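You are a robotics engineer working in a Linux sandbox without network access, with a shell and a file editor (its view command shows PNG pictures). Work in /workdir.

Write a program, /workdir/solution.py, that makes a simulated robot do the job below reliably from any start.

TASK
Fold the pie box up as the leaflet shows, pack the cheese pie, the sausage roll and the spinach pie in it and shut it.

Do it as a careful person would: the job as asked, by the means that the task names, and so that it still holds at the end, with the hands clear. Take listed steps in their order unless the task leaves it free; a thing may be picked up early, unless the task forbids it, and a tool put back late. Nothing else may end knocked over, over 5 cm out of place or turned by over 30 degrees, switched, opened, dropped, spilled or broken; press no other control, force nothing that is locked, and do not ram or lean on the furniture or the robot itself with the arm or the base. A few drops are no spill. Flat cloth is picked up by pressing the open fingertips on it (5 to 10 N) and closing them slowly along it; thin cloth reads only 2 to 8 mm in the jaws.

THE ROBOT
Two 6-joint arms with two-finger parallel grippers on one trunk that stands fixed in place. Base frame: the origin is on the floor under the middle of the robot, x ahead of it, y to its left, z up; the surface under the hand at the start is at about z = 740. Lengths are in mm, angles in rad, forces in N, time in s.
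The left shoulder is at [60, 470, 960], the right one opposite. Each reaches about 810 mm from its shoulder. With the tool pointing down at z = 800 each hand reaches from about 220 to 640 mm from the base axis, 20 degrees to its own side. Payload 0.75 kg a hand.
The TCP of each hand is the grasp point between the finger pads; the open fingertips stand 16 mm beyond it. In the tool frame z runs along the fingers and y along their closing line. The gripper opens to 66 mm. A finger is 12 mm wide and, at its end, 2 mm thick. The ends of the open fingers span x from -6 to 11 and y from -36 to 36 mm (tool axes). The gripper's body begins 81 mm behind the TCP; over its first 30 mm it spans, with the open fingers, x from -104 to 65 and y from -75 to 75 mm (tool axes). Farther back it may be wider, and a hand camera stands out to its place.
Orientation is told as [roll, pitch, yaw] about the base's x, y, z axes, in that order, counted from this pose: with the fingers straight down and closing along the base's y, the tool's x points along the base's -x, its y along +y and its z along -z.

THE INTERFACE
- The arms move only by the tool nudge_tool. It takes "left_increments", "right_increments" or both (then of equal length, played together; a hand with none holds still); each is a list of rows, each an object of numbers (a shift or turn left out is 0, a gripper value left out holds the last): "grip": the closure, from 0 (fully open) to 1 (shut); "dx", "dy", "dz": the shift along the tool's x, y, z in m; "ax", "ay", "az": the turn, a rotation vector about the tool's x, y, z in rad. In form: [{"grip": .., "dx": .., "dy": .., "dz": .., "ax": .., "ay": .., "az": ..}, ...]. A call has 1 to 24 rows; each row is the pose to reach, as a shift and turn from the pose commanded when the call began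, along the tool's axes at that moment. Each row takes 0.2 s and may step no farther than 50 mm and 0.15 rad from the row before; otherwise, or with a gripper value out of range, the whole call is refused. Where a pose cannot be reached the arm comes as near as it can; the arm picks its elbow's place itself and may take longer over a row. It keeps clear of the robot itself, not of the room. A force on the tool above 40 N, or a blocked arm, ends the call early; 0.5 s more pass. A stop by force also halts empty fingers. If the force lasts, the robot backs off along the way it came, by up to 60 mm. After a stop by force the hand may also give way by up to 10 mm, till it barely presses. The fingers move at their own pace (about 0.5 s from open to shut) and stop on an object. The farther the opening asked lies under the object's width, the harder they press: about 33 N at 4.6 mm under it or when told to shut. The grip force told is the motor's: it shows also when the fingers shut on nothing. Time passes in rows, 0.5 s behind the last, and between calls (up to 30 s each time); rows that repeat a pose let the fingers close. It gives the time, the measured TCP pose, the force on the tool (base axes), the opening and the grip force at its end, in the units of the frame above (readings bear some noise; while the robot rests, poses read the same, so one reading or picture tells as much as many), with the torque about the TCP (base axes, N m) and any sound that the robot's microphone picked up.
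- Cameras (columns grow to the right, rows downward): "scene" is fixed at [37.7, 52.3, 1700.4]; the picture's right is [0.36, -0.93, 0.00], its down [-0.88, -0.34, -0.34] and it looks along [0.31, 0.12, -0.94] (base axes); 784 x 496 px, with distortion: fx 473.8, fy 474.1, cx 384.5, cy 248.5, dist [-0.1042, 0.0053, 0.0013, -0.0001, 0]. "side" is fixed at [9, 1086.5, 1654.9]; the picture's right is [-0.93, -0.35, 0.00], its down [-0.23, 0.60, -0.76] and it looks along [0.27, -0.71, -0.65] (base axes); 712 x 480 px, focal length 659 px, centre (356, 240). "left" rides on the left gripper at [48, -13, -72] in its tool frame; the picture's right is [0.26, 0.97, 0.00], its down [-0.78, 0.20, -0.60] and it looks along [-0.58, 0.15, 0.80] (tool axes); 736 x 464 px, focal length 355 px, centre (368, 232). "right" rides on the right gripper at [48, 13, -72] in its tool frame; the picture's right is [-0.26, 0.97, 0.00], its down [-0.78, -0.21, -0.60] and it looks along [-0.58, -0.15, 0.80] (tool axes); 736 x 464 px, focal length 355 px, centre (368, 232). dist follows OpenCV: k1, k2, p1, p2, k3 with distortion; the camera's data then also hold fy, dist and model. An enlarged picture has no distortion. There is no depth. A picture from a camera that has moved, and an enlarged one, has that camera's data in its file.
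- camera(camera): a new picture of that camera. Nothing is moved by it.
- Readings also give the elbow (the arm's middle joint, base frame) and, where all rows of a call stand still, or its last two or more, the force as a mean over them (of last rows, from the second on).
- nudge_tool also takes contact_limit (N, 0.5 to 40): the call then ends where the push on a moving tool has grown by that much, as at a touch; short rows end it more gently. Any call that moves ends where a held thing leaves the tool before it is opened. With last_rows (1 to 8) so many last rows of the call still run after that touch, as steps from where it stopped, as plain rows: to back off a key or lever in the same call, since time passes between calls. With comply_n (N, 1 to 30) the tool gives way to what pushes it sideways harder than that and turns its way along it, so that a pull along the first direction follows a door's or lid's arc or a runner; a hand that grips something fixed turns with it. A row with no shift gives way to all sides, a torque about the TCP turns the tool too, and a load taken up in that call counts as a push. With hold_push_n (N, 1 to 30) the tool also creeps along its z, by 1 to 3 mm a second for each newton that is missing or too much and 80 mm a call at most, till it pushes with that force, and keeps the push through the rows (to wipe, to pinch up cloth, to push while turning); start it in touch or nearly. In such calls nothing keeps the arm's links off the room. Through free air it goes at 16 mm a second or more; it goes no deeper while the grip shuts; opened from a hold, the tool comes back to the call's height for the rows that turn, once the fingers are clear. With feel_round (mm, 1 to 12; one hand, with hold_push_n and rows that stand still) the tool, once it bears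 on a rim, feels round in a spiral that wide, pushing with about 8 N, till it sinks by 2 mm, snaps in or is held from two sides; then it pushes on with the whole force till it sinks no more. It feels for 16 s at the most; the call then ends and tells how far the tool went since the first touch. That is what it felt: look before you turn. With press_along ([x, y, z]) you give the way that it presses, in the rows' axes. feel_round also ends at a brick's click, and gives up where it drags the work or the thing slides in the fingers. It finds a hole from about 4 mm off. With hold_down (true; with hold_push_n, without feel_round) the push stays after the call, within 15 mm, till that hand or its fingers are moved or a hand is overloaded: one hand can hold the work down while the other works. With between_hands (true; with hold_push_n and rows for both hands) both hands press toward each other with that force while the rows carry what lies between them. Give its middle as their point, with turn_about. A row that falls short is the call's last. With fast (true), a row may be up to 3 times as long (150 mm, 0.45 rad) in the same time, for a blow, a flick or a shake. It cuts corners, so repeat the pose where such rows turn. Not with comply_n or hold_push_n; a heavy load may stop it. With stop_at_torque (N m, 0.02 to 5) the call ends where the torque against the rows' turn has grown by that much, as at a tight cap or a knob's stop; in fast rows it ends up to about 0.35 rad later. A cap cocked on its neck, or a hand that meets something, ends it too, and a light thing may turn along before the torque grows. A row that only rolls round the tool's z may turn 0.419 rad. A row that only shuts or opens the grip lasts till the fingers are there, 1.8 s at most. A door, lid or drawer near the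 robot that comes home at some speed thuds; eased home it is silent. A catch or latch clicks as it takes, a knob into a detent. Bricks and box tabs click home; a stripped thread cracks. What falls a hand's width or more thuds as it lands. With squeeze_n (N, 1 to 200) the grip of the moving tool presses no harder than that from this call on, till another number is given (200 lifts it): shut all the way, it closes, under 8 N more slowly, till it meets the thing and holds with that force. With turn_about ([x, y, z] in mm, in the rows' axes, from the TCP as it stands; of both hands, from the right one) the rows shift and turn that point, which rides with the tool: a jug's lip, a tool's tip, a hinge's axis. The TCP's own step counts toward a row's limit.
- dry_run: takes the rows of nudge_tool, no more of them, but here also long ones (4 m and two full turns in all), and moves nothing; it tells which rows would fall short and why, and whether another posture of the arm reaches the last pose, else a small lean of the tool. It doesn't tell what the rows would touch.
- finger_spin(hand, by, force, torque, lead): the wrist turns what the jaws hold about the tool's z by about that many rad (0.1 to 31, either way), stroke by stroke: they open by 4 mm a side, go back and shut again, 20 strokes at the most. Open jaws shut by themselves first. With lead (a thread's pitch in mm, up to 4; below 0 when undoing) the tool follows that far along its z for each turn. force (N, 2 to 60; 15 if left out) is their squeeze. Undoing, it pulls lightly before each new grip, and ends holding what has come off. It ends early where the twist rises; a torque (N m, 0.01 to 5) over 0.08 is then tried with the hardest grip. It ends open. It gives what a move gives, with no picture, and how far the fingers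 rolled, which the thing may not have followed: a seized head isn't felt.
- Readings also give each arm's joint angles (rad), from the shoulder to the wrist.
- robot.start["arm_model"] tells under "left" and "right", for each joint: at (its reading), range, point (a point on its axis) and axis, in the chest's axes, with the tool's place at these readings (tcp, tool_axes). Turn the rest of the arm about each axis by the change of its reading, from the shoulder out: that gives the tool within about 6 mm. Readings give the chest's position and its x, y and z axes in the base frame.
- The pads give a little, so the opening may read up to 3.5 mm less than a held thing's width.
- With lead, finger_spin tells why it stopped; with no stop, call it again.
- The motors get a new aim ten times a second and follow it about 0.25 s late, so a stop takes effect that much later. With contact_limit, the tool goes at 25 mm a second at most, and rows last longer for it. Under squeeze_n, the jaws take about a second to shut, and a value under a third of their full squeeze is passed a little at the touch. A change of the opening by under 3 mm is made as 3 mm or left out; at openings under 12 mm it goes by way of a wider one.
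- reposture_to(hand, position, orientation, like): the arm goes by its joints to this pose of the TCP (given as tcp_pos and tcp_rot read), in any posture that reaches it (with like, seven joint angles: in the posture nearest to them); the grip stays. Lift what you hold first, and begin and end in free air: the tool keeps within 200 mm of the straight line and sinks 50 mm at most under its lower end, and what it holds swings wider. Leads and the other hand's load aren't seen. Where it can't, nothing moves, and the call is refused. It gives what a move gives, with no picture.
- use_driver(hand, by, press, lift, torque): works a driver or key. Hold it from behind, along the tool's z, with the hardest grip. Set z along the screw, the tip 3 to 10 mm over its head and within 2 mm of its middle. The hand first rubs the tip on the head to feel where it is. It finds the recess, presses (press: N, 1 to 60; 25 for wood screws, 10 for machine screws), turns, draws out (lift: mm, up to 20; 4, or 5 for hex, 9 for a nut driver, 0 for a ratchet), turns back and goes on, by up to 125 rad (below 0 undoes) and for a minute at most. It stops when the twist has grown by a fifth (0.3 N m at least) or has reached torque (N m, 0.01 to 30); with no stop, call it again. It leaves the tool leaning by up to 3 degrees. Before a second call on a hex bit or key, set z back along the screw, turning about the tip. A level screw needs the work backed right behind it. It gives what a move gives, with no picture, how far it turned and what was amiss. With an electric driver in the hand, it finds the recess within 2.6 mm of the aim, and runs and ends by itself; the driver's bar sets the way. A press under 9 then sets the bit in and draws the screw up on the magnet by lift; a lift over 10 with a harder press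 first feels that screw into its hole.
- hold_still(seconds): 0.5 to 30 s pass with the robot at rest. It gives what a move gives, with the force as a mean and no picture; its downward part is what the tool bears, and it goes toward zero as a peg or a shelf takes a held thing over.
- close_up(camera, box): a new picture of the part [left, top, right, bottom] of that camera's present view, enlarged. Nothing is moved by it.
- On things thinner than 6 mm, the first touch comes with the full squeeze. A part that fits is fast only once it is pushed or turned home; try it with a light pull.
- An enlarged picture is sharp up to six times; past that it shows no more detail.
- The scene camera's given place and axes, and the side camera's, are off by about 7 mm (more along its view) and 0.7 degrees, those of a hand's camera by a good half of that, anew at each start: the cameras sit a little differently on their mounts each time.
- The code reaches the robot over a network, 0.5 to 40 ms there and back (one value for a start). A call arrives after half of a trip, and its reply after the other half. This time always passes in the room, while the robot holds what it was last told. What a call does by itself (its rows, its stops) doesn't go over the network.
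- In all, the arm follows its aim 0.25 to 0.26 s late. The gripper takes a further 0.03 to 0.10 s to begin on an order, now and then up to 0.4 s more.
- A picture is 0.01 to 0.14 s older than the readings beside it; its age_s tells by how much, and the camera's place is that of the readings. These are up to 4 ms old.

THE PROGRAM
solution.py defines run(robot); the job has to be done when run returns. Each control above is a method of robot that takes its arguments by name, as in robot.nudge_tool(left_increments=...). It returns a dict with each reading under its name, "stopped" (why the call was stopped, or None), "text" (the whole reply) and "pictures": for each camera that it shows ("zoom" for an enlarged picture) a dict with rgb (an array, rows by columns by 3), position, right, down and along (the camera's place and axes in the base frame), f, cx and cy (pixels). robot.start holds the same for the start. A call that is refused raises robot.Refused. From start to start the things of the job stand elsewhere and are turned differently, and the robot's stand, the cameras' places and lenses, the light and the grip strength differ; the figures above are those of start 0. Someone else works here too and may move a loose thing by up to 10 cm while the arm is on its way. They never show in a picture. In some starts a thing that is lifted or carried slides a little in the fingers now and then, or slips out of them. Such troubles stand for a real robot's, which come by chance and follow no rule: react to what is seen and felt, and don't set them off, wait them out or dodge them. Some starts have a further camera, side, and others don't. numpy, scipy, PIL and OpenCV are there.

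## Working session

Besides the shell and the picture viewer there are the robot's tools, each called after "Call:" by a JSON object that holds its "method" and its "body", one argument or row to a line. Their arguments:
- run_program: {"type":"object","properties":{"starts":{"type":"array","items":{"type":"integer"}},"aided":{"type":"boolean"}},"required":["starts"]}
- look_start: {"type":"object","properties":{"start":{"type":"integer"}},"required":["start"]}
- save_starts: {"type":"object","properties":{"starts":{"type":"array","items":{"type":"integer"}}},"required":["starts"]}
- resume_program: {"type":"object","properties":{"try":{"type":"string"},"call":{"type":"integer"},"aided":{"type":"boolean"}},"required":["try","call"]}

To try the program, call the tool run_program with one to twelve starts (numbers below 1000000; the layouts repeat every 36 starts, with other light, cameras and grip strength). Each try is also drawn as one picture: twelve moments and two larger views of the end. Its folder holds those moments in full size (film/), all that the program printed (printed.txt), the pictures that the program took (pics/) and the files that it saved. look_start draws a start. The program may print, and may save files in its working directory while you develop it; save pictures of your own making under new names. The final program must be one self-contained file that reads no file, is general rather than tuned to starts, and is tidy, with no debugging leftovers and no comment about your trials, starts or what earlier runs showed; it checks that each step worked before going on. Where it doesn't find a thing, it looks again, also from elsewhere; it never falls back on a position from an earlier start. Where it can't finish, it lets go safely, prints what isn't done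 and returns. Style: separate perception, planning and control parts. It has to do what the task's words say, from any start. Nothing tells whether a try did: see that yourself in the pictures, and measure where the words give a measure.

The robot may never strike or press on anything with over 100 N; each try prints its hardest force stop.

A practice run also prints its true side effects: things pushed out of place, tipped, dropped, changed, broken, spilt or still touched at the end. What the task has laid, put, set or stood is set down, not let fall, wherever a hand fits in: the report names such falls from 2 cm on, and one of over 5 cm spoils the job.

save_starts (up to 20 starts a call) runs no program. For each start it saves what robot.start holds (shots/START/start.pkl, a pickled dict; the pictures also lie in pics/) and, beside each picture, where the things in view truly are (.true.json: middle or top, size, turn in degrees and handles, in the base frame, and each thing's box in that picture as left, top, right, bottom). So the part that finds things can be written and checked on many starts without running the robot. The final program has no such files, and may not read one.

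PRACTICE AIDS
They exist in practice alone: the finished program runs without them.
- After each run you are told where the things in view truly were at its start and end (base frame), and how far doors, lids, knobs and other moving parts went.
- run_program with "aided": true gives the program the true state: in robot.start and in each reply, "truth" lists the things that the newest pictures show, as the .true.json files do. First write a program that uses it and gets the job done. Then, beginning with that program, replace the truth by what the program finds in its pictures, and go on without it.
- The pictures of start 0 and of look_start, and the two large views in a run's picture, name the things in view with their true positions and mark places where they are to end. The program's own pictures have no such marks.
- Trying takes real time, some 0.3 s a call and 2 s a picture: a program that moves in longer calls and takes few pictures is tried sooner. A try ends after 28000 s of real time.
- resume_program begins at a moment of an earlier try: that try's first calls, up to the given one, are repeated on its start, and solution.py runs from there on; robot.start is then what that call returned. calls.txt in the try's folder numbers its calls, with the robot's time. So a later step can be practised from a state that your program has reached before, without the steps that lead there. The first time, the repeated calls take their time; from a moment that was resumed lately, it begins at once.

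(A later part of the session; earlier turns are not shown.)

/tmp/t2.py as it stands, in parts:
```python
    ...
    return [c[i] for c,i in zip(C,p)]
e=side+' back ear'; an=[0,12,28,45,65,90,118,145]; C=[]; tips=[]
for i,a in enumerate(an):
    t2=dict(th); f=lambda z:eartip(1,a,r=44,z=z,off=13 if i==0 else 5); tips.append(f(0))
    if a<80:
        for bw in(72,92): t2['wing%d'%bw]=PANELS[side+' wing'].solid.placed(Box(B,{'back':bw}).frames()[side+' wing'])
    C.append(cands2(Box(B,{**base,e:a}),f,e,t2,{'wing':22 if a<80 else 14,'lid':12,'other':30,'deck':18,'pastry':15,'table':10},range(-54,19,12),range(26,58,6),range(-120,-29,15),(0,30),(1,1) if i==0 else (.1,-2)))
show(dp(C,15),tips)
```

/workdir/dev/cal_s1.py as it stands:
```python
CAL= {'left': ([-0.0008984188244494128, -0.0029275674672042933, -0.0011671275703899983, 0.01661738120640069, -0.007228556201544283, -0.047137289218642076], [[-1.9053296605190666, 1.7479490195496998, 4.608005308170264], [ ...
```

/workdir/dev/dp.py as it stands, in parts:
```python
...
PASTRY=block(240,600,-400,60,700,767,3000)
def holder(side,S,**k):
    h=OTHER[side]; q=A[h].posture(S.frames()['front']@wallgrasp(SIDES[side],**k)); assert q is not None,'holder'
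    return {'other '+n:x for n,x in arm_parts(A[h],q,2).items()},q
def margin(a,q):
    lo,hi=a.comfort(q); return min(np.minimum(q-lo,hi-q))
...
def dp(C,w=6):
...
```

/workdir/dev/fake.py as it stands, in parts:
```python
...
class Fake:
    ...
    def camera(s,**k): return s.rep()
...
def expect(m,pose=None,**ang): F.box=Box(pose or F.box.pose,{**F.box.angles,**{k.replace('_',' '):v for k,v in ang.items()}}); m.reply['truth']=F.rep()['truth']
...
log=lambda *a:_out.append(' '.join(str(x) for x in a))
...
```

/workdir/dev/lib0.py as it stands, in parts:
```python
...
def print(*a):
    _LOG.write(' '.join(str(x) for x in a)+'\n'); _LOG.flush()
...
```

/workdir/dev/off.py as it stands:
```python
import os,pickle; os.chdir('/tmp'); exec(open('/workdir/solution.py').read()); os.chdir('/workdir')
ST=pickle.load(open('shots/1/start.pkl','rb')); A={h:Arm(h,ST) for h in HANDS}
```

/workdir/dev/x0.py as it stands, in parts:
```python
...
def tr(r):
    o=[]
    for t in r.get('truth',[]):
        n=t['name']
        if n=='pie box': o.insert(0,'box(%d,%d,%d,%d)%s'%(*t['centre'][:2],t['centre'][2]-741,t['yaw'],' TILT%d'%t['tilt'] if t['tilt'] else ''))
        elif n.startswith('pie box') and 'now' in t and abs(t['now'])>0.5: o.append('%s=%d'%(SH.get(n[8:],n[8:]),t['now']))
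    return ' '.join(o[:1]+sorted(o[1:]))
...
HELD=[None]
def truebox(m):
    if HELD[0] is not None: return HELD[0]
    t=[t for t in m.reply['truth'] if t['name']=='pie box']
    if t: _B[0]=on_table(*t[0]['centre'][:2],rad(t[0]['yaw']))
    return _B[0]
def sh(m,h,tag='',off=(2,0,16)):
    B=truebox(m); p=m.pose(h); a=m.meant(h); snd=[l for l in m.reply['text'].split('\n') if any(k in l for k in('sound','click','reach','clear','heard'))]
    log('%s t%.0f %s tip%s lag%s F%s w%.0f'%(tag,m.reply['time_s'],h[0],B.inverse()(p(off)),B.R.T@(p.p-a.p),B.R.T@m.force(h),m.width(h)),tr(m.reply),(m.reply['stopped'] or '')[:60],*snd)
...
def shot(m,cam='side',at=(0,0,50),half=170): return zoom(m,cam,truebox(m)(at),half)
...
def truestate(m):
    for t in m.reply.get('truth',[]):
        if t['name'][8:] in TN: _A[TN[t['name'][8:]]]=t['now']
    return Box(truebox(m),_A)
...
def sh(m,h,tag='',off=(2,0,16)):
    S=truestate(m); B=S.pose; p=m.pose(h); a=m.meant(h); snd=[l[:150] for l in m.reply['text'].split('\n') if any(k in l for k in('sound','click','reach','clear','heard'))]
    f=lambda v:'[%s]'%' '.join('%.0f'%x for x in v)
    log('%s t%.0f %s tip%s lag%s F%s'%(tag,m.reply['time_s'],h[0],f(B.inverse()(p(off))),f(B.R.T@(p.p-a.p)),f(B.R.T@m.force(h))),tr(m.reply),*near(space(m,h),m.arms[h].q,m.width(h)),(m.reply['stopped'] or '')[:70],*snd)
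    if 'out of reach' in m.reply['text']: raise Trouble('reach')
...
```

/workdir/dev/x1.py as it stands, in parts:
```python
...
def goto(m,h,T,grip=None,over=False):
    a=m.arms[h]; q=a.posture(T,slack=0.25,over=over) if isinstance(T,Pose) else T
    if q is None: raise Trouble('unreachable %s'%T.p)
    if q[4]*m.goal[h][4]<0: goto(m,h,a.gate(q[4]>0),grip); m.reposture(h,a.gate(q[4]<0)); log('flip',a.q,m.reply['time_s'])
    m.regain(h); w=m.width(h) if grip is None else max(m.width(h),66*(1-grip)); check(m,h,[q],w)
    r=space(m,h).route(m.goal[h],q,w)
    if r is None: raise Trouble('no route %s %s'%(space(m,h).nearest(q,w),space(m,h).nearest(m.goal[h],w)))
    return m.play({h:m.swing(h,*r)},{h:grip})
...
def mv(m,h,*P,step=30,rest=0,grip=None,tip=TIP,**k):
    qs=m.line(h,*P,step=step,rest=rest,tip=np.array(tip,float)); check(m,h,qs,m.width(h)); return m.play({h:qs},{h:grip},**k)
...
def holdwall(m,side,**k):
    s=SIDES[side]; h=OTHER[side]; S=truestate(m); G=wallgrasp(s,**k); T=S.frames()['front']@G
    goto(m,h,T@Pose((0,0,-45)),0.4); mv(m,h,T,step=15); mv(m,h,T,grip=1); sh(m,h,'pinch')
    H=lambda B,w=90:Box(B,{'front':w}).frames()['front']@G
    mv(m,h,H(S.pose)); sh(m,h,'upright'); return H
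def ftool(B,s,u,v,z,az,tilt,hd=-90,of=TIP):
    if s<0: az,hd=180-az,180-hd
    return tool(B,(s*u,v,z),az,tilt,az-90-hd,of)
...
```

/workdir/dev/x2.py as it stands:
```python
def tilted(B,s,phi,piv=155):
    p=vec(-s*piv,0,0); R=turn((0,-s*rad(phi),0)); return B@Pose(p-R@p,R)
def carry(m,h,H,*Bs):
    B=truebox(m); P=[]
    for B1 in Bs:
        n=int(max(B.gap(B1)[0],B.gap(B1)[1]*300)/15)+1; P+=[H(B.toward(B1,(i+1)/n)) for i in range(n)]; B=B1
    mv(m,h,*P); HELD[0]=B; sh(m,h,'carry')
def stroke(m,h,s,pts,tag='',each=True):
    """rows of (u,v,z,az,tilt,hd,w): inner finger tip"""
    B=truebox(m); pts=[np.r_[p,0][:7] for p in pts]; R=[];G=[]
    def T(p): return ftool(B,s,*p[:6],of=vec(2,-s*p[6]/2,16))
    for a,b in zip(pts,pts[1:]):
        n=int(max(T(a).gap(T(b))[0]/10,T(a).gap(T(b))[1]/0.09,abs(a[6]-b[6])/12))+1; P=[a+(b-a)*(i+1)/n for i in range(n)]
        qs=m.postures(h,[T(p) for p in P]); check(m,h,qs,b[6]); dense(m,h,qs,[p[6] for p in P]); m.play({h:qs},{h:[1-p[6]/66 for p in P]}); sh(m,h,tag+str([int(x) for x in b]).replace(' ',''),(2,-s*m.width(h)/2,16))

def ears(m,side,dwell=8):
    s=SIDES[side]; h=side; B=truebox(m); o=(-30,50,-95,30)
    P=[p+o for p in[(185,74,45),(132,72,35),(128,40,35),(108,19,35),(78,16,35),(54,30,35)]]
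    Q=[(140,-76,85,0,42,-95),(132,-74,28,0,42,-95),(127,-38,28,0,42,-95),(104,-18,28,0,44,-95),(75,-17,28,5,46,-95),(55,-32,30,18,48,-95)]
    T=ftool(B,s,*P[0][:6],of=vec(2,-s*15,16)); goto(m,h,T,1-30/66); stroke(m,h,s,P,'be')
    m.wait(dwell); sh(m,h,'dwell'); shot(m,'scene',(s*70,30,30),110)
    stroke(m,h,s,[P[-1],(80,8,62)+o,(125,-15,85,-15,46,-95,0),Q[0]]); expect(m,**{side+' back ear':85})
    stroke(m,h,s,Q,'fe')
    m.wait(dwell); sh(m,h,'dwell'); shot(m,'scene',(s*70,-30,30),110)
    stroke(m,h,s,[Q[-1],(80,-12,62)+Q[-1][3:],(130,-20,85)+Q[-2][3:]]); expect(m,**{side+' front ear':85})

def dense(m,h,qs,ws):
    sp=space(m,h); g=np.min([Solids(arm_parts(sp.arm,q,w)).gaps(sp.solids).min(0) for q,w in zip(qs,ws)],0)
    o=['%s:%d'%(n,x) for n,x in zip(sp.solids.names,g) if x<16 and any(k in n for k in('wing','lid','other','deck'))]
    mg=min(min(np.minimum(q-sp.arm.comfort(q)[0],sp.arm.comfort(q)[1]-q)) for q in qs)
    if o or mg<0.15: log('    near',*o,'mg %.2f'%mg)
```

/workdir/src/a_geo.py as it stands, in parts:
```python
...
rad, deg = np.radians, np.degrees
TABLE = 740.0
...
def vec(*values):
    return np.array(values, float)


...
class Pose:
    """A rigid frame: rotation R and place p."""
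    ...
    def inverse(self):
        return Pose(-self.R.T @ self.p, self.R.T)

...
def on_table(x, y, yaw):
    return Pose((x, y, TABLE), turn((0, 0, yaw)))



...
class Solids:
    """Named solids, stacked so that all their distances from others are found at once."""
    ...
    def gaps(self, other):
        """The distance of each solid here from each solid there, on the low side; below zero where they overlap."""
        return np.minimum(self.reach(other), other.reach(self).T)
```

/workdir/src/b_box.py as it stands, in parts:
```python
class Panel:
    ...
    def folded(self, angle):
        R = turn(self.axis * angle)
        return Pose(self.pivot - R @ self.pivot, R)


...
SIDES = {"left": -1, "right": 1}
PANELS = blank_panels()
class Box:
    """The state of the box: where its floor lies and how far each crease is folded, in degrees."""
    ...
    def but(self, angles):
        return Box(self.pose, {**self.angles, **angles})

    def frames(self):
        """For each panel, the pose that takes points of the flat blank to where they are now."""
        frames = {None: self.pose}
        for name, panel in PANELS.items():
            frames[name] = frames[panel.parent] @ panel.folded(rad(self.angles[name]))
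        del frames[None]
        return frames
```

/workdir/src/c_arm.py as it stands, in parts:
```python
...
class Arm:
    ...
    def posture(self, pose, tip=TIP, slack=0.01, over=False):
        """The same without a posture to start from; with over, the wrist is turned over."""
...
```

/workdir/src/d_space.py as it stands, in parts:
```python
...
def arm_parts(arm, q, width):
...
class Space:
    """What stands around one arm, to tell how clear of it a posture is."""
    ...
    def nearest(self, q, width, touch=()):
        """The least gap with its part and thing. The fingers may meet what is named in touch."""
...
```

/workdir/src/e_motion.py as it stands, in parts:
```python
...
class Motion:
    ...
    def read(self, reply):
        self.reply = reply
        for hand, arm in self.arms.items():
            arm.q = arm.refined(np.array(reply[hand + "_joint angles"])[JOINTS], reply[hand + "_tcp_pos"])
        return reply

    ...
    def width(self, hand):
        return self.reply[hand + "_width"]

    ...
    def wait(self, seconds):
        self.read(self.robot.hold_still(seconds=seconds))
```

```bash
cd /workdir && python3 - <<'E'
s=open('dev/x2.py').read()
s=s.replace("[Q[-1],(80,-12,62)+Q[-1][3:],(130,-20,85)+Q[-2][3:]]","[Q[-1],(78,-18,50,0,46,-95),(130,-25,80,-10,44,-95)]")
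s+='''
def chain(m,side):
    s=SIDES[side]; h=side; B=truebox(m); o=(-25,46,-90)
    P=[(265,-25,10)+o,(255,-25,-28)+o,(205,-25,-28)+o,(185,-25,5)+o,(160,-25,35)+o,(128,-25,52)+o,(98,-22,55)+o]
    goto(m,h,ftool(B,s,*P[0]),1); stroke(m,h,s,P,'up'); shot(m,'scene',(s*90,0,50),130); expect(m,**{side+' outer':85})
    Q=[P[-1],(95,-18,98,-20,48,-90,55),(55,-15,98,-25,42,-90,66),(42,-15,70,-40,24,-90,66),(48,-12,42,-60,15,-90,52),(70,-10,25,-75,12,-90,25)]
    stroke(m,h,s,Q[:4],'over'); shot(m,'scene',(s*90,0,50),130); stroke(m,h,s,Q[3:],'down'); shot(m,'scene',(s*90,0,50),130)
    T=ftool(B,s,88.5,-8,22,-85,12,-90); mv(m,h,T,rest=5,grip=1,squeeze_n=15); sh(m,h,'squeeze'); log(m.width(h),m.reply['text'][-300:])
    mv(m,h,T,grip=0.65,squeeze_n=200); mv(m,h,T@Pose((0,0,-75))); sh(m,h,'off'); shot(m,'scene',(s*90,0,50),130)
'''
open('dev/x2.py','w').write(s)
E
cat > dev/e12.py <<'E'
def go(m):
    H=holdwall(m,'right',u=35,beta=25); expect(m,front=90); B=on_table(375,120,rad(-110)); carry(m,'left',H,tilted(truebox(m),1,10),tilted(B,1,18)); ears(m,'right')
    goto(m,'right',ftool(truebox(m),1,270,-20,40,-25,46)); carry(m,'left',H,tilted(on_table(360,90,rad(-108)),1,11)); chain(m,'right'); m.robot.camera(camera='scene'); m.wait(1); sh(m,'right')
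E
./mk dev/cal_s1.py dev/x1.py dev/x2.py dev/e12.py && N=26 python3 dev/fake.py 348 196 -107 front=84 back=79 | cut -c1-60
```

```text
pinch t6 l tip[-34 -62 41] lag[1 1 -2] F[0 0 0] box(348,196,
upright t7 l tip[-36 -57 41] lag[-1 1 -2] F[0 0 0] box(348,1
carry t9 l tip[-34 -58 41] lag[1 0 -2] F[0 0 0] box(348,196,
be[132,72,35,-30,50,-95,30] t17 r tip[130 70 30] lag[-2 -2 -
be[128,40,35,-30,50,-95,30] t18 r tip[128 38 27] lag[-0 -2 -
be[108,19,35,-30,50,-95,30] t19 r tip[106 18 30] lag[-2 -1 -
be[78,16,35,-30,50,-95,30] t20 r tip[76 14 29] lag[-2 -2 -6]
be[54,30,35,-30,50,-95,30] t21 r tip[53 32 28] lag[-1 2 -7] 
dwell t29 r tip[64 33 18] lag[-1 2 -7] F[0 0 0] box(348,196,
[80,8,62,-30,50,-95,30] t31 r tip[83 6 67] lag[3 -2 5] F[0 0
[125,-15,85,-15,46,-95,0] t33 r tip[129 -13 89] lag[4 1 4] F
[140,-76,85,0,42,-95,0] t34 r tip[143 -78 90] lag[3 -2 4] F[
fe[132,-74,28,0,42,-95,0] t36 r tip[132 -74 18] lag[-0 0 -10
fe[127,-38,28,0,42,-95,0] t37 r tip[125 -36 23] lag[-2 2 -5]
fe[104,-18,28,0,44,-95,0] t39 r tip[102 -16 23] lag[-3 2 -5]
fe[75,-17,28,5,46,-95,0] t40 r tip[73 -15 22] lag[-2 2 -6] F
fe[55,-32,30,18,48,-95,0] t41 r tip[53 -31 23] lag[-2 2 -6] 
dwell t49 r tip[53 -31 23] lag[-2 2 -6] F[0 0 0] box(348,196
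[78,-18,50,0,46,-95,0] t50 r tip[80 -20 56] lag[2 -2 6] F[0 
[130,-25,80,-10,44,-95,0] t52 r tip[133 -27 84] lag[3 -2 4] 
carry t54 l tip[-33 -56 47] lag[2 2 4] F[0 0 0] box(348,196,
TROUBLE would hit (-4.2166748046875, 'rail', 'deck') at [ 24
```

```bash
cd /workdir && cat > /tmp/t3.py <<'E'
exec(open('dev/dp.py').read())
import sys
def test(side,x,y,yaw,phi,pts,show=True):
    s=SIDES[side]; B=tilted(on_table(x,y,rad(yaw)),s,phi); S=Box(B,{'front':90,'back':80,side+' back ear':85,side+' front ear':85})
    try: th,q=holder(side,S,u=35,beta=25)
    except AssertionError: return 'holder'
    th['pastry']=PASTRY; a=A[side]; sp=Space(a,th,Box(B,{'back':80})); o=[]
    for p in pts:
        p=np.r_[p,0][:7]; q=a.posture(ftool(B,s,*p[:6],of=vec(2,-s*p[6]/2,16)))
        if q is None: o.append('X'); continue
        g=sp.nearest(q,p[6],[n for n in PANELS if n.endswith(('outer','inner','top','floor'))]); parts=Solids(arm_parts(a,q,p[6])); G=parts.gaps(sp.solids).min(0)
        G=[(x-10*n.startswith('other'),n) for x,n in zip(G,sp.solids.names) if not n.endswith(('outer','inner','top','floor','front','ear'))]
        o.append('%.1f/%d%s'%(margin(a,q),min(G)[0],min(G)[1].split()[-1][:2] if min(G)[0]<20 else ''))
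    return ' '.join(o)
if __name__=='__main__':
  for side,poses in(('right',[(370,90,-90,11),(400,90,-100,11),(400,110,-105,11),(385,120,-95,12)]),('left',[(375,170,-97,12),(375,170,-85,14)])):
   for pose in poses:
    for o in((-25,46,-90),(-40,50,-90),(0,42,-110),(15,42,-130)):
        print(side,pose,o,test(side,*pose,[p+o for p in[(255,-25,-28),(205,-25,-28),(160,-25,35),(98,-22,55)]]))
    print('   ',test(side,*pose,[(95,-18,98,-20,48,-90,55),(55,-15,98,-25,42,-90,66),(42,-15,70,-40,24,-90,66),(48,-12,42,-60,15,-90,52),(70,-10,25,-75,12,-90,25),(88,-8,22,-85,12,-90)]))
E
python3 /tmp/t3.py
```

```text
right (370, 90, -90, 11) (-25, 46, -90) X X X 0.0/33
right (370, 90, -90, 11) (-40, 50, -90) X X X 0.1/13de
right (370, 90, -90, 11) (0, 42, -110) X 0.1/12pa 0.3/47 0.4/30
right (370, 90, -90, 11) (15, 42, -130) 0.5/20 0.5/10pa 0.6/36 0.5/14wi
    0.1/49 0.2/44 0.4/26 0.2/12ca 0.2/13ca 0.2/14ca
right (400, 90, -100, 11) (-25, 46, -90) X X X 0.1/37
right (400, 90, -100, 11) (-40, 50, -90) 0.0/-20de 0.1/-21de 0.1/7de 0.2/20
right (400, 90, -100, 11) (0, 42, -110) 0.1/21 0.1/12pa 0.2/47 0.3/30
right (400, 90, -100, 11) (15, 42, -130) 0.4/20 0.4/10pa 0.5/36 0.5/14wi
    0.1/52 0.3/44 0.3/26 0.1/12ca 0.0/13ca X
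right (400, 110, -105, 11) (-25, 46, -90) X X 0.0/25 0.2/31
right (400, 110, -105, 11) (-40, 50, -90) 0.2/-34de 0.2/-31de 0.2/5de 0.3/13de
right (400, 110, -105, 11) (0, 42, -110) 0.0/21 0.0/12pa 0.2/47 0.3/30
right (400, 110, -105, 11) (15, 42, -130) 0.3/20 0.3/10pa 0.4/36 0.5/14wi
    0.1/46 0.4/44 0.2/26 X X X
right (385, 120, -95, 12) (-25, 46, -90) X X 0.0/26 0.2/37
right (385, 120, -95, 12) (-40, 50, -90) 0.1/-14de 0.0/-14de 0.1/11de 0.2/18de
right (385, 120, -95, 12) (0, 42, -110) 0.2/28 0.2/18pa 0.3/47 0.4/30
right (385, 120, -95, 12) (15, 42, -130) 0.4/27 0.4/17pa 0.6/36 0.4/14wi
    0.1/51 0.4/44 0.2/26 X X X
left (375, 170, -97, 12) (-25, 46, -90) 0.4/47 0.4/39 0.3/50 0.2/47
left (375, 170, -97, 12) (-40, 50, -90) 0.4/26 0.3/15de 0.2/30 0.0/30
left (375, 170, -97, 12) (0, 42, -110) 0.3/55 0.2/45 X X
left (375, 170, -97, 12) (15, 42, -130) 0.0/54 0.1/44 0.3/36 0.4/15wi
    0.4/52 0.2/45 0.3/26 0.5/12ca 0.5/13ca 0.5/14ca
left (375, 170, -85, 14) (-25, 46, -90) 0.3/14de 0.2/2de 0.1/40 0.0/39
left (375, 170, -85, 14) (-40, 50, -90) 0.2/-10de X X X
left (375, 170, -85, 14) (0, 42, -110) 0.2/59 0.1/51 X 0.2/29
left (375, 170, -85, 14) (15, 42, -130) 0.1/66 0.2/56 0.4/36 0.6/15wi
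    0.1/52 0.1/45 0.4/26 0.6/12ca 0.7/13ca 0.7/14ca
```

```bash
cd /workdir && sed -i "s/B=truebox(m); o=(-25,46,-90)/B=truebox(m); o=(10,44,-122) if s>0 else (-25,46,-90)/; s/Q=\[P\[-1\],(95,-18,98,-20,48,-90,55),(55,-15,98,-25,42,-90,66)/Q=[P[-1],(95,-20,98,-5*(1-s)*2,46,-95-5*s,55),(55,-18,98,-20,40,-90,66)/" dev/x2.py && sed -i 's/on_table(360,90,rad(-108)),1,11/on_table(365,90,rad(-92)),1,13/; s/270,-20,40,-25,46/270,-20,40,10,44,-122/' dev/e12.py && ./mk dev/cal_s1.py dev/x1.py dev/x2.py dev/e12.py && N=24 python3 dev/fake.py 348 196 -107 front=84 back=79 | cut -c1-70
```

```text
fe[127,-38,28,0,42,-95,0] t37 r tip[125 -36 23] lag[-2 2 -5] F[0 0 0] 
fe[104,-18,28,0,44,-95,0] t39 r tip[102 -16 23] lag[-3 2 -5] F[0 0 0] 
fe[75,-17,28,5,46,-95,0] t40 r tip[73 -15 22] lag[-2 2 -6] F[0 0 0] bo
fe[55,-32,30,18,48,-95,0] t41 r tip[53 -31 23] lag[-2 2 -6] F[0 0 0] b
dwell t49 r tip[53 -31 23] lag[-2 2 -6] F[0 0 0] box(348,196,-1,-107) 
[78,-18,50,0,46,-95,0] t50 r tip[80 -20 56] lag[2 -2 6] F[0 0 0] box(3
[130,-25,80,-10,44,-95,0] t52 r tip[133 -27 84] lag[3 -2 4] F[0 0 0] b
carry t55 l tip[-35 -60 45] lag[0 -2 2] F[0 0 0] box(348,196,-1,-107) 
up[255,-25,-28,10,44,-122,0] t58 r tip[256 -28 -34] lag[1 -2 -6] F[0 0
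up[205,-25,-28,10,44,-122,0] t60 r tip[203 -25 -31] lag[-2 0 -3] F[0 0
up[185,-25,5,10,44,-122,0] t61 r tip[183 -24 12] lag[-1 1 7] F[0 0 0] 
up[160,-25,35,10,44,-122,0] t62 r tip[158 -26 31] lag[-2 -1 -4] F[0 0 
up[128,-25,52,10,44,-122,0] t63 r tip[126 -26 48] lag[-2 -1 -4] F[0 0 
up[98,-22,55,10,44,-122,0] t65 r tip[96 -24 50] lag[-2 -1 -5] F[0 0 0]
over[95,-20,98,0,46,-100,55] t66 r tip[96 -22 102] lag[1 -2 4] F[0 0 0
over[55,-18,98,-20,40,-90,66] t68 r tip[53 -19 93] lag[-2 -1 -5] F[0 0
over[42,-15,70,-40,24,-90,66] t69 r tip[40 -16 64] lag[-2 -1 -6] F[0 0
down[48,-12,42,-60,15,-90,52] t70 r tip[47 -13 35] lag[-1 -1 -6] F[0 0
    near mg 0.15
down[70,-10,25,-75,12,-90,25] t71 r tip[71 -8 18] lag[0 2 -7] F[0 0 0]
squeeze t73 r tip[89 -6 15] lag[0 2 -7] F[0 0 0] box(348,196,-1,-107) 
0.0 
off t75 r tip[90 -24 106] lag[1 -1 11] F[0 0 0] box(348,196,-1,-107) B
 t76 r tip[90 -24 106] lag[1 -1 11] F[0 0 0] box(348,196,-1,-107) BW=7
```

Call:
{"method": "resume_program", "body": {
  "try": "runs/041_start1",
  "call": 111,
  "aided": true
}}

```text
start 1: the program ran to its end; ended at 309 s after 49 calls; force stops 0; side effects: pie box front is still touched; picture: runs/045_start1/film.png
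truly, at the start (base frame, mm): pie box middle [371.0, 172.0, 741.0], turned -96.0 degrees; cheese pie middle [526.0, -306.0, 754.0], turned 54.0 degrees; pie box inside top [375.0, 171.0, 742.0], turned -96.0 degrees; sausage roll middle [455.0, -255.0, 755.0], turned 54.0 degrees; spinach pie middle [383.0, -203.0, 754.0], turned 54.0 degrees; pastry tray middle [455.0, -255.0, 744.0], turned 54.0 degrees; pie box front wall middle [281.0, 181.0, 741.0], turned to 0.0 degrees (shut 90.0, open 0.0); pie box right front ear middle [271.0, 67.0, 741.0], turned to -0.0 degrees (shut 90.0, open 0.0); pie box right outer wall middle [359.0, 49.0, 741.0], turned to -0.0 degrees (shut 90.0, open 0.0); pie box right wall top middle [356.0, 15.0, 741.0], turned to 0.0 degrees (shut 90.0, open 0.0); pie box back wall middle [461.0, 163.0, 741.0], turned to -0.0 degrees (shut 90.0, open 0.0); pie box right back ear middle [448.0, 49.0, 741.0], turned to 0.0 degrees (shut 90.0, open 0.0); pie box right inner wall middle [352.0, -18.0, 741.0], turned to 0.0 degrees (shut 90.0, open 0.0); pie box left front ear middle [294.0, 294.0, 741.0], turned to -0.0 degrees (shut 90.0, open 0.0); pie box left outer wall middle [383.0, 294.0, 741.0], turned to -0.0 degrees (shut 90.0, open 0.0); pie box left back ear middle [471.0, 277.0, 741.0], turned to 0.0 degrees (shut 90.0, open 0.0)
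truly, at the end (base frame, mm): pie box middle [363.0, 101.0, 759.0], turned -91.0 degrees; cheese pie middle [526.0, -306.0, 754.0], turned 54.0 degrees; pie box inside top [367.0, 101.0, 759.0], turned -91.0 degrees; sausage roll middle [455.0, -255.0, 755.0], turned 54.0 degrees; spinach pie middle [383.0, -203.0, 754.0], turned 54.0 degrees; pie box right front ear middle [330.0, 16.0, 806.0], turned to 89.3 degrees (shut 90.0, open 0.0); pie box front wall middle [306.0, 105.0, 802.0], turned to 79.2 degrees (shut 90.0, open 0.0); pie box left front ear middle [307.0, 219.0, 794.0], turned to -2.0 degrees (shut 90.0, open 0.0); pie box right outer wall middle [360.0, -22.0, 766.0], turned to 0.2 degrees (shut 90.0, open 0.0); pie box right wall top middle [360.0, -55.0, 770.0], turned to 36.6 degrees (shut 90.0, open 0.0); pie box right back ear middle [433.0, -14.0, 781.0], turned to 5.8 degrees (shut 90.0, open 0.0); pie box right inner wall middle [363.0, -79.0, 793.0], turned to 5.1 degrees (shut 90.0, open 0.0); pie box left outer wall middle [366.0, 224.0, 753.0], turned to 2.3 degrees (shut 90.0, open 0.0); pie box back wall middle [438.0, 100.0, 774.0], turned to 66.7 degrees (shut 90.0, open 0.0); pie box left wall top middle [367.0, 258.0, 752.0], turned to 1.1 degrees (shut 90.0, open 0.0); pie box right lid wing middle [487.0, -3.0, 855.0], turned to 0.1 degrees (shut 90.0, open 0.0)
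truly, parts that move: pie box front wall turns from 90 (shut) to 0 (open) degrees: 0 at the start, 0 to 90.1 on the way, 79.2 at the end; pie box right front ear turns from 90 (shut) to 0 (open) degrees: -0 at the start, -1.2 to 150.6 on the way, 89.3 at the end; pie box right outer wall turns from 90 (shut) to 0 (open) degrees: -0 at the start, -0 to 3.5 on the way, 0.2 at the end; pie box right wall top turns from 90 (shut) to 0 (open) degrees: 0 at the start, 0 to 69.8 on the way, 36.6 at the end; pie box back wall turns from 90 (shut) to 0 (open) degrees: -0 at the start, -0 to 79.1 on the way, 66.7 at the end; pie box right back ear turns from 90 (shut) to 0 (open) degrees: 0 at the start, -1.1 to 12.5 on the way, 5.8 at the end; pie box right inner wall turns from 90 (shut) to 0 (open) degrees: 0 at the start, 0 to 20.3 on the way, 5.1 at the end; pie box left front ear turns from 90 (shut) to 0 (open) degrees: -0 at the start, -2 to -0 on the way, -2 at the end
```

```bash
cd /workdir && sed -i -E 's/ (LBE|LFE|LO|LT|LI)=-?[0-9]+//g' runs/045_start1/log.txt; W=200 ./lg 50 3 520
```

```text
runs/045_start1
pinch t236 l tip[-37 -63 42] lag[-1 -1 -1] F[-2 -2 3] box(347,196,0,-107) BW=78 FW=83 RFE=-1 front/-finger:0 
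upright t237 l tip[-37 -58 42] lag[0 -2 -1] F[-1 -4 0] box(345,195,0,-107) BW=78 FW=90 RFE=-1 front/+finger:0 
carry t240 l tip[-34 -59 43] lag[1 -0 -0] F[1 -4 1] box(377,126,49,-109) TILT18 BW=77 FW=89 RFE=-1 front/-finger:0 
be[132,72,35,-30,50,-95,30] t247 r tip[136 77 33] lag[3 5 -2] F[9 -1 -0] box(385,131,44,-105) TILT17 BW=77 FW=87 RBE=12 RFE=-1 right_back_ear/-finger:0 
be[128,40,35,-30,50,-95,30] t249 r tip[128 41 36] lag[-0 1 1] F[1 -1 1] box(379,127,43,-109) TILT16 BW=71 FW=87 RBE=5 RFE=-1 
be[108,19,35,-30,50,-95,30] t250 r tip[107 19 34] lag[-1 0 -1] F[5 1 -1] box(379,127,43,-109) TILT16 BW=71 FW=87 RBE=5 RFE=-1 
be[78,16,35,-30,50,-95,30] t251 r tip[78 16 35] lag[0 -0 -0] F[7 0 -2] box(378,126,43,-109) TILT16 BW=71 FW=87 RBE=5 RFE=-1 
be[54,30,35,-30,50,-95,30] t253 r tip[55 30 34] lag[1 -0 -0] F[6 0 -2] box(378,126,43,-109) TILT16 BW=71 FW=87 RBE=5 RFE=-1 
dwell t261 r tip[65 31 24] lag[0 0 -0] F[4 0 -2] box(378,126,43,-109) TILT16 BW=71 FW=86 RBE=5 RFE=-1 
[80,8,62,-30,50,-95,30] t263 r tip[78 10 62] lag[-2 2 0] F[-7 1 1] box(378,126,43,-109) TILT16 BW=71 FW=86 RBE=5 RFE=-1 
[125,-15,85,-15,46,-95,0] t264 r tip[125 -16 85] lag[0 -1 0] F[-8 0 0] box(378,126,43,-109) TILT16 BW=71 FW=86 RBE=5 RFE=-1 
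[140,-76,85,0,42,-95,0] t266 r tip[140 -76 81] lag[0 0 -4] F[-3 1 -0] box(378,126,43,-109) TILT16 BW=71 FW=86 RFE=-1 
fe[132,-74,28,0,42,-95,0] t268 r tip[130 -77 28] lag[-2 -3 0] F[-0 -1 1] box(378,125,43,-109) TILT16 BW=71 FW=86 RBE=5 RFE=-1 right_front_ear/-finger:2 
fe[127,-38,28,0,42,-95,0] t269 r tip[126 -43 27] lag[-1 -5 -1] F[6 -2 -2] box(379,126,43,-108) TILT16 BW=71 FW=86 RBE=5 RFE=31 right_front_ear/-finger:-2 
fe[104,-18,28,0,44,-95,0] t271 r tip[105 -20 28] lag[0 -2 -0] F[5 -2 -1] box(379,126,43,-108) TILT16 BW=71 FW=86 RBE=5 RFE=75 right_front_ear/-finger:1 
fe[75,-17,28,5,46,-95,0] t272 r tip[77 -17 26] lag[2 0 -2] F[5 -2 -1] box(379,125,43,-109) TILT16 BW=71 FW=86 RBE=5 RFE=116 right_front_ear/-finger:4 
fe[55,-32,30,18,48,-95,0] t273 r tip[56 -31 28] lag[1 1 -1] F[8 -2 -2] box(378,125,43,-109) TILT16 BW=71 FW=86 RBE=5 RFE=150 right_front_ear/-finger:3 
dwell t281 r tip[55 -30 30] lag[-0 2 -0] F[6 -1 -0] box(378,125,43,-110) TILT16 BW=71 FW=86 RBE=5 RFE=150 right_front_ear/-finger:2 
[78,-18,50,0,46,-95,0] t283 r tip[77 -19 50] lag[-1 -1 -0] F[-7 1 1] box(378,125,43,-110) TILT16 BW=71 FW=86 RBE=5 RFE=119 right_front_ear/-finger:5 
[130,-25,80,-10,44,-95,0] t285 r tip[129 -25 80] lag[-1 0 -0] F[-7 2 1] box(378,125,43,-110) TILT16 BW=71 FW=86 RBE=5 RFE=89 
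carry t288 l tip[-36 -59 43] lag[-1 -0 0] F[1 4 -3] box(364,93,30,-92) TILT11 BW=71 FW=85 RFE=89 front/+finger:-2 
up[255,-25,-28,10,44,-122,0] t291 r tip[257 -23 -27] lag[2 2 1] F[1 1 2] box(364,93,30,-92) TILT11 BW=71 FW=85 RFE=89 
up[205,-25,-28,10,44,-122,0] t293 r tip[210 -20 -31] lag[5 5 -3] F[7 -2 1] box(364,102,19,-92) TILT10 BW=71 FW=81 RBE=5 RFE=89 RI=9 RO=2 RT=9 right_inner/-finger:1 
up[185,-25,5,10,44,-122,0] t294 r tip[188 -22 4] lag[3 3 -1] F[1 1 -3] box(361,100,18,-93) TILT10 BW=71 FW=81 RBE=5 RFE=89 RI=20 RO=3 RT=38 
up[160,-25,35,10,44,-122,0] t295 r tip[161 -26 33] lag[1 -1 -2] F[5 -4 -0] box(362,101,19,-92) TILT10 BW=66 FW=81 RBE=5 RFE=89 RI=17 RO=3 RT=69 right_inner/-finger:0 
up[128,-25,52,10,44,-122,0] t297 r tip[128 -27 52] lag[-0 -2 0] F[4 -4 -1] box(362,101,18,-92) TILT11 BW=66 FW=80 RBE=5 RFE=89 RI=5 RT=36 
up[98,-22,55,10,44,-122,0] t298 r tip[99 -23 53] lag[1 -1 -2] F[5 -4 -1] box(362,101,18,-92) TILT11 BW=66 FW=80 RBE=5 RFE=89 RI=5 RT=36 right_front_ear/-finger:5 
over[95,-20,98,0,46,-100,55] t300 r tip[95 -19 100] lag[0 1 1] F[-6 3 -1] box(362,101,18,-92) TILT11 BW=66 FW=79 RBE=5 RFE=89 RI=5 RT=36 
over[55,-18,98,-20,40,-90,66] t301 r tip[55 -19 97] lag[-0 -1 -1] F[6 -2 0] box(362,101,18,-92) TILT11 BW=66 FW=79 RBE=5 RFE=89 RI=5 RT=36 
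over[42,-15,70,-40,24,-90,66] t303 r tip[42 -16 69] lag[-0 -1 -1] F[6 -4 -1] box(362,100,18,-92) TILT11 BW=66 FW=79 RBE=5 RFE=89 RI=5 RT=36 
down[48,-12,42,-60,15,-90,52] t304 r tip[47 -13 40] lag[-0 -1 -1] F[10 -4 -1] box(362,100,18,-92) TILT11 BW=66 FW=79 RBE=5 RFE=89 RI=5 RT=36 
    near mg 0.08
down[70,-10,25,-75,12,-90,25] t305 r tip[69 -11 26] lag[-1 -1 1] F[7 -3 -2] box(362,100,18,-92) TILT11 BW=66 FW=79 RBE=5 RFE=89 RI=5 RT=36 right_front_ear/+finger:3 
squeeze t308 r tip[87 -9 21] lag[-2 -1 -1] F[-6 3 5] box(363,101,18,-91) TILT12 BW=66 FW=79 RBE=5 RFE=90 RI=5 RT=36 right_front_ear/+finger:0 
2.2 2.2
right_finger_force: 16.6
right_joint angles: [1.119, 1.075, 0.0, 0.607, -0.274, 1.607, -2.035]
right_elbow: [188.0, -207.0, 1049.8]
right joints allow a turn about the tool's z of: [5.061, -0.873]
chest position: [-0.1, -0.1, 960.0]
chest axes: [[1.0, 0.0, 0.0], [0.0, 1.0, 0.0], [0.0, 0.0, 1.0]]
TROUBLE the right hand cannot reach [334.  32. 903.]
```

```bash
cd /workdir
cat > /tmp/t4.py <<'E'
exec(open('/tmp/t3.py').read().replace("__name__=='__main__'","0").replace("th['pastry']=PASTRY; ",""))
be=[(170,100,70,-20,50,-95,30),(133,92,38,-20,50,-95,30),(128,44,36,-20,50,-95,30),(108,22,34,-25,48,-95,30),(78,20,34,-30,48,-95,30),(54,34,34,-35,48,-95,30)]
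fe=[(140,-80,85,0,42,-95),(132,-78,28,0,42,-95),(127,-38,28,0,42,-95),(104,-18,28,0,44,-95),(75,-17,28,5,46,-95),(55,-32,30,15,48,-95)]
up=[p+(0,44,-105) for p in[(255,-25,-35),(212,-25,-38)]]; up2=[p+(0,44,-105) for p in[(205,-25,45),(160,-25,45),(110,-22,55)]]
for side,poses in(('right',[(340,200,-95),(340,235,-95),(340,255,-95),(340,270,-95),(340,235,-105),(320,255,-105),(370,235,-95),(340,235,-85),(370,235,-110)]),('left',[(375,170,-97),(360,170,-90),(345,170,-100)])):
    for p in poses: print(side,p,test(side,*p,0,be),'|',test(side,*p,0,fe),'|',test(side,*p,12,up),test(side,*p,0,up2))
E
python3 /tmp/t4.py
```

```text
right (340, 200, -95) X X X X X 0.0/5de | 0.0/7de X 0.0/1de 0.0/1de 0.1/11de 0.2/15de | 0.1/34 0.1/25 X X 0.1/31
right (340, 235, -95) X X X X X 0.1/5de | 0.0/7de X 0.0/1de 0.1/1de 0.2/11de 0.1/18de | 0.1/32 0.1/31 X 0.1/22 0.1/31
right (340, 255, -95) X X X X 0.0/-5de 0.0/5de | 0.1/6de 0.0/0de 0.1/1de 0.1/1de 0.1/11de X | 0.1/32 0.2/30 X 0.1/20 0.1/28
right (340, 270, -95) X X X X 0.1/-5de X | 0.1/7de 0.0/0de 0.1/1de 0.1/1de 0.0/9de X | 0.1/33 0.2/27 0.0/24 0.1/26 0.2/31
right (340, 235, -105) X X X 0.0/-26de 0.1/-24de 0.1/-16de | X X X X 0.0/3de 0.1/12de | X 0.0/-7de X X X
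right (320, 255, -105) X X X 0.1/-37de 0.1/-34de 0.0/-26de | 0.0/-1de X X X 0.0/0de 0.1/7de | X 0.0/-13de X X X
right (370, 235, -95) X X X X X 0.0/10ta | 0.1/32 0.0/0de 0.1/9de 0.2/26 0.1/23 0.0/24 | 0.2/37 0.2/31 X 0.1/30 0.2/31
right (340, 235, -85) 0.0/39 X 0.0/11ta X X 0.0/10ta | 0.2/45 0.0/0de 0.1/16de 0.2/26 0.1/23 X | 0.3/40 0.3/34 X 0.1/30 0.3/31
right (370, 235, -110) X X X 0.1/-15de 0.1/-14de 0.0/4de | 0.0/6de X X X 0.0/6de 0.1/18de | X 0.0/-2de X X X
left (375, 170, -97) 0.6/36 0.5/13ta 0.6/11ta 0.5/10ta 0.4/10ta 0.2/10ta | 0.6/50 0.6/19de 0.6/26 0.6/26 0.6/23 0.5/24 | 0.4/49 0.4/37 0.6/42 0.5/42 0.5/31
left (360, 170, -90) 0.6/36 0.6/13ta 0.6/11ta 0.3/10ta 0.1/10ta X | 0.5/44 0.5/0de 0.5/17de 0.5/26 0.6/23 0.5/24 | 0.5/38 0.5/32 0.7/30 0.6/30 0.5/31
left (345, 170, -100) 0.6/36 0.5/13ta 0.6/11ta 0.5/10ta 0.4/10ta 0.2/10ta | 0.6/44 0.6/2de 0.6/26 0.6/26 0.6/23 0.5/24 | 0.5/49 0.4/37 0.6/42 0.6/42 0.5/31
```

```bash
cd /workdir && sed -i 's/off=13 if i==0/off=22 if i==0/; s/range(-54,19,12),range(26,58,6),range(-120,-29,15),(0,30)/range(-66,19,14),range(28,62,8),range(-180,180,24),(0,30)/; s/th\[.pastry.\]=PASTRY/th["pastry"]=block(240,600,-400,60 if phi else -5,700,767,3000)/; s/an=\[0,12,28,45,65,90,118,145\]/an=[0,15,38,70,105,142]/' /tmp/t2.py && (for p in "370 235 -95 0" "410 235 -110 0" "340 235 -85 0"; do python3 /tmp/t2.py right $p; done > /tmp/a.txt 2>&1) & (for p in "440 235 -130 0" "375 140 -105 14" "385 160 -100 18"; do python3 /tmp/t2.py right $p; done ) > /tmp/b.txt 2>&1; wait; cat /tmp/a.txt /tmp/b.txt | cut -c1-130
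```

```text
['right', '370', '235', '-95', '0'] holder [0.4 0.2 2.4 0.9 0.6 1.1]
Traceback (most recent call last):
  File "/tmp/t2.py", line 36, in <module>
    show(dp(C,15),tips)
         ~~^^^^^^
  File "/tmp/t2.py", line 25, in dp
    d=np.array([c[1] for c in a])[:,None]-np.array([c[1] for c in b])[None]; t=cost[:,None]+w*(d**2).sum(2)*3
      ~~~~~~~~~~~~~~~~~~~~~~~~~~~~~~~~~~~^~~~~~~~~~~~~~~~~~~~~~~~~~~~~~~~~~
ValueError: operands could not be broadcast together with shapes (22,1,7) (1,0) 
['right', '410', '235', '-110', '0'] holder [0.3 0.4 2.1 0.6 0.8 1. ]
Traceback (most recent call last):
  File "/tmp/t2.py", line 36, in <module>
    show(dp(C,15),tips)
         ~~^^^^^^
  File "/tmp/t2.py", line 25, in dp
    d=np.array([c[1] for c in a])[:,None]-np.array([c[1] for c in b])[None]; t=cost[:,None]+w*(d**2).sum(2)*3
      ~~~~~~~~~~~~~~~~~~~~~~~~~~~~~~~~~~~^~~~~~~~~~~~~~~~~~~~~~~~~~~~~~~~~~
ValueError: operands could not be broadcast together with shapes (2,1,7) (1,0) 
['right', '340', '235', '-85', '0'] holder [0.5 0.2 2.5 1.1 0.4 1.2]
Traceback (most recent call last):
  File "/tmp/t2.py", line 36, in <module>
    show(dp(C,15),tips)
         ~~^^^^^^
  File "/tmp/t2.py", line 25, in dp
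    d=np.array([c[1] for c in a])[:,None]-np.array([c[1] for c in b])[None]; t=cost[:,None]+w*(d**2).sum(2)*3
      ~~~~~~~~~~~~~~~~~~~~~~~~~~~~~~~~~~~^~~~~~~~~~~~~~~~~~~~~~~~~~~~~~~~~~
ValueError: operands could not be broadcast together with shapes (60,1,7) (1,0) 
['right', '440', '235', '-130', '0'] holder [0.2 0.6 1.8 0.4 1.1 0.8]
Traceback (most recent call last):
  File "/tmp/t2.py", line 36, in <module>
    show(dp(C,15),tips)
         ~~^^^^^^
  File "/tmp/t2.py", line 25, in dp
    d=np.array([c[1] for c in a])[:,None]-np.array([c[1] for c in b])[None]; t=cost[:,None]+w*(d**2).sum(2)*3
      ~~~~~~~~~~~~~~~~~~~~~~~~~~~~~~~~~~~^~~~~~~~~~~~~~~~~~~~~~~~~~~~~~~~~~
ValueError: operands could not be broadcast together with shapes (27,1,7) (1,0) 
['right', '375', '140', '-105', '14'] holder [0.4 0.4 2.2 1.  0.8 0.9]
cost 39.3
   [132  80   0] (-38, 52, 156, 30, 34) [ 1.1  0.6  1.5 -0.8  0.5  0.8  0.3] wing92/housing 18 pen 5 mg 0.3
   [132  52   0] (-38, 52, 156, 30, 34) [ 1.1  0.6  1.5 -0.9  0.5  0.9  0.3] wing92/minus knuckle 25 pen -3 mg 0.3
   [126  35   0] (-38, 52, 132, 30, 34) [ 1.2  0.6  1.5 -0.9  0.6  1.3  0.3] right front ear/plus finger 10 pen 0 mg 0.3
   [108  19   0] (-38, 52, 108, 30, 34) [ 1.2  0.7  1.4 -0.8  0.6  1.7  0.3] wing92/housing 28 pen 1 mg 0.4
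   [82 15  0] (-38, 52, 84, 30, 34) [ 1.2  0.8  1.2 -0.8  0.7  2.   0.3] right front ear/camera 5 pen 4 mg 0.4
   [57 27  0] (-24, 52, 60, 30, 34) [ 1.1  0.8  1.2 -0.4  0.5  2.1  0.3] right wing/housing 9 pen 4 mg 0.3
['right', '385', '160', '-100', '18'] holder [0.3 0.3 2.2 1.1 0.8 0.8]
cost 28.0
   [132  80   0] (-24, 52, -108, 30, 34) [ 0.9  0.7  1.4 -0.2  0.5 -1.7  0.3] wing92/rail 16 pen -1 mg 0.2
   [132  52   0] (-24, 52, -108, 30, 34) [ 1.   0.6  1.4 -0.2  0.5 -1.5  0.3] right outer/plus finger 6 pen -2 mg 0.2
   [126  35   0] (-24, 52, -108, 30, 34) [ 1.   0.6  1.4 -0.3  0.5 -1.5  0.3] right outer/plus finger 6 pen -1 mg 0.2
   [108  19   0] (-24, 52, -108, 30, 34) [ 1.1  0.7  1.4 -0.3  0.5 -1.4  0.3] right outer/plus finger 6 pen 0 mg 0.2
   [82 15  0] (-24, 52, -108, 30, 34) [ 1.1  0.8  1.2 -0.3  0.5 -1.4  0.3] right outer/plus finger 6 pen 3 mg 0.3
   [57 27  0] (-24, 52, -108, 30, 34) [ 1.1  0.9  1.1 -0.3  0.6 -1.4  0.3] right wing/camera 10 pen 2 mg 0.3
```

```bash
cd /workdir && python3 - <<'E'
s=open('dev/x2.py').read()
a=s.index('def ears'); b=s.index('def dense')
s=s[:a]+'''def ept(m,ear,a,r,h,off):
    S=Box(Pose(),truestate(m).angles); s=PANELS[ear].outward[0]; sv=1 if 'back' in ear else -1
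    return tuple(S.but({ear:a}).frames()[ear]((s*(88.5+r),sv*(58.5+h),1-off))*[s,1,1])
def droop(m):
    W=HELD[0]@PANELS['front'].folded(rad(90)); HELD[0]=W@PANELS['front'].folded(rad(truestate(m).angles['front'])).inverse()
def ears(m,side,dwell=8):
    s=SIDES[side]; h=side; B=truebox(m); e=side+' back ear'; o=(-22,52,-100,30); o2=(-28,50,-100,30)
    P=[ept(m,e,0,85,60,26)+o,ept(m,e,0,42,35,24)+o,ept(m,e,0,42,34,3)+o,ept(m,e,35,42,33,3)+o,ept(m,e,70,42,32,3)+o,ept(m,e,110,42,32,3)+o2,ept(m,e,148,42,32,3)+o2]
    Q=[(140,-82,85,0,42,-95),(130,-80,28,0,42,-95),(126,-38,28,0,42,-95),(103,-19,28,0,44,-95),(75,-18,28,5,46,-95),(55,-32,30,15,48,-95)]
    T=ftool(B,s,*P[0][:6],of=vec(2,-s*15,16)); goto(m,h,T,1-30/66); stroke(m,h,s,P,'be')
    m.wait(dwell); sh(m,h,'dwell'); shot(m,'scene',(s*70,30,30),110)
    stroke(m,h,s,[P[-1],(80,8,62)+o2,(125,-15,85,-15,46,-95,0),Q[0]]); expect(m,**{side+' back ear':85})
    stroke(m,h,s,Q,'fe')
    m.wait(dwell); sh(m,h,'dwell'); shot(m,'scene',(s*70,-30,30),110)
    stroke(m,h,s,[Q[-1],(78,-18,50,0,46,-95),(130,-25,80,-10,44,-95)]); expect(m,**{side+' front ear':85})
'''+s[b:]
s=s.replace("(255,-25,-28)+o,(205,-25,-28)+o,(185,-25,5)+o,(160,-25,35)+o,(128,-25,52)+o","(255,-25,-42)+o,(212,-25,-42)+o,(208,-25,-10)+o,(196,-25,18)+o,(165,-25,42)+o,(128,-25,52)+o")
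open('dev/x2.py','w').write(s)
s=open('dev/x0.py').read()
s=s.replace("and abs(t['now'])>0.5","and abs(t['now'])>3.5")
open('dev/x0.py','w').write(s)
E
cat > dev/e12.py <<'E'
def go(m):
    H=holdwall(m,'right',u=35,beta=25); expect(m,front=90); B=on_table(385,150,rad(-102)); carry(m,'left',H,tilted(truebox(m),1,10,140),tilted(B,1,18,140)); ears(m,'right')
    goto(m,'right',ftool(truebox(m),1,270,-20,40,10,44,-122)); carry(m,'left',H,tilted(on_table(365,90,rad(-92)),1,14,140)); chain(m,'right'); m.robot.camera(camera='scene'); m.wait(1); sh(m,'right')
E
sed -i 's/mv(m,h,T@Pose((0,0,-75)))/mv(m,h,ftool(B,s,92,-20,95,-40,22,-90))/' dev/x2.py
./mk dev/cal_s1.py dev/x1.py dev/x2.py dev/e12.py && N=50 python3 dev/fake.py 348 196 -107 front=84 back=79 | cut -c1-70 | grep -B1 -E 'near|TROU'
```

```text
be[76,24,40,-28,50,-100,30] t20 r tip[75 23 34] lag[-2 -2 -6] F[0 0 0]
    near right wing:9 mg 0.28
--
down[48,-12,42,-60,15,-90,52] t72 r tip[47 -13 35] lag[-1 -1 -6] F[0 0
    near mg 0.10
```

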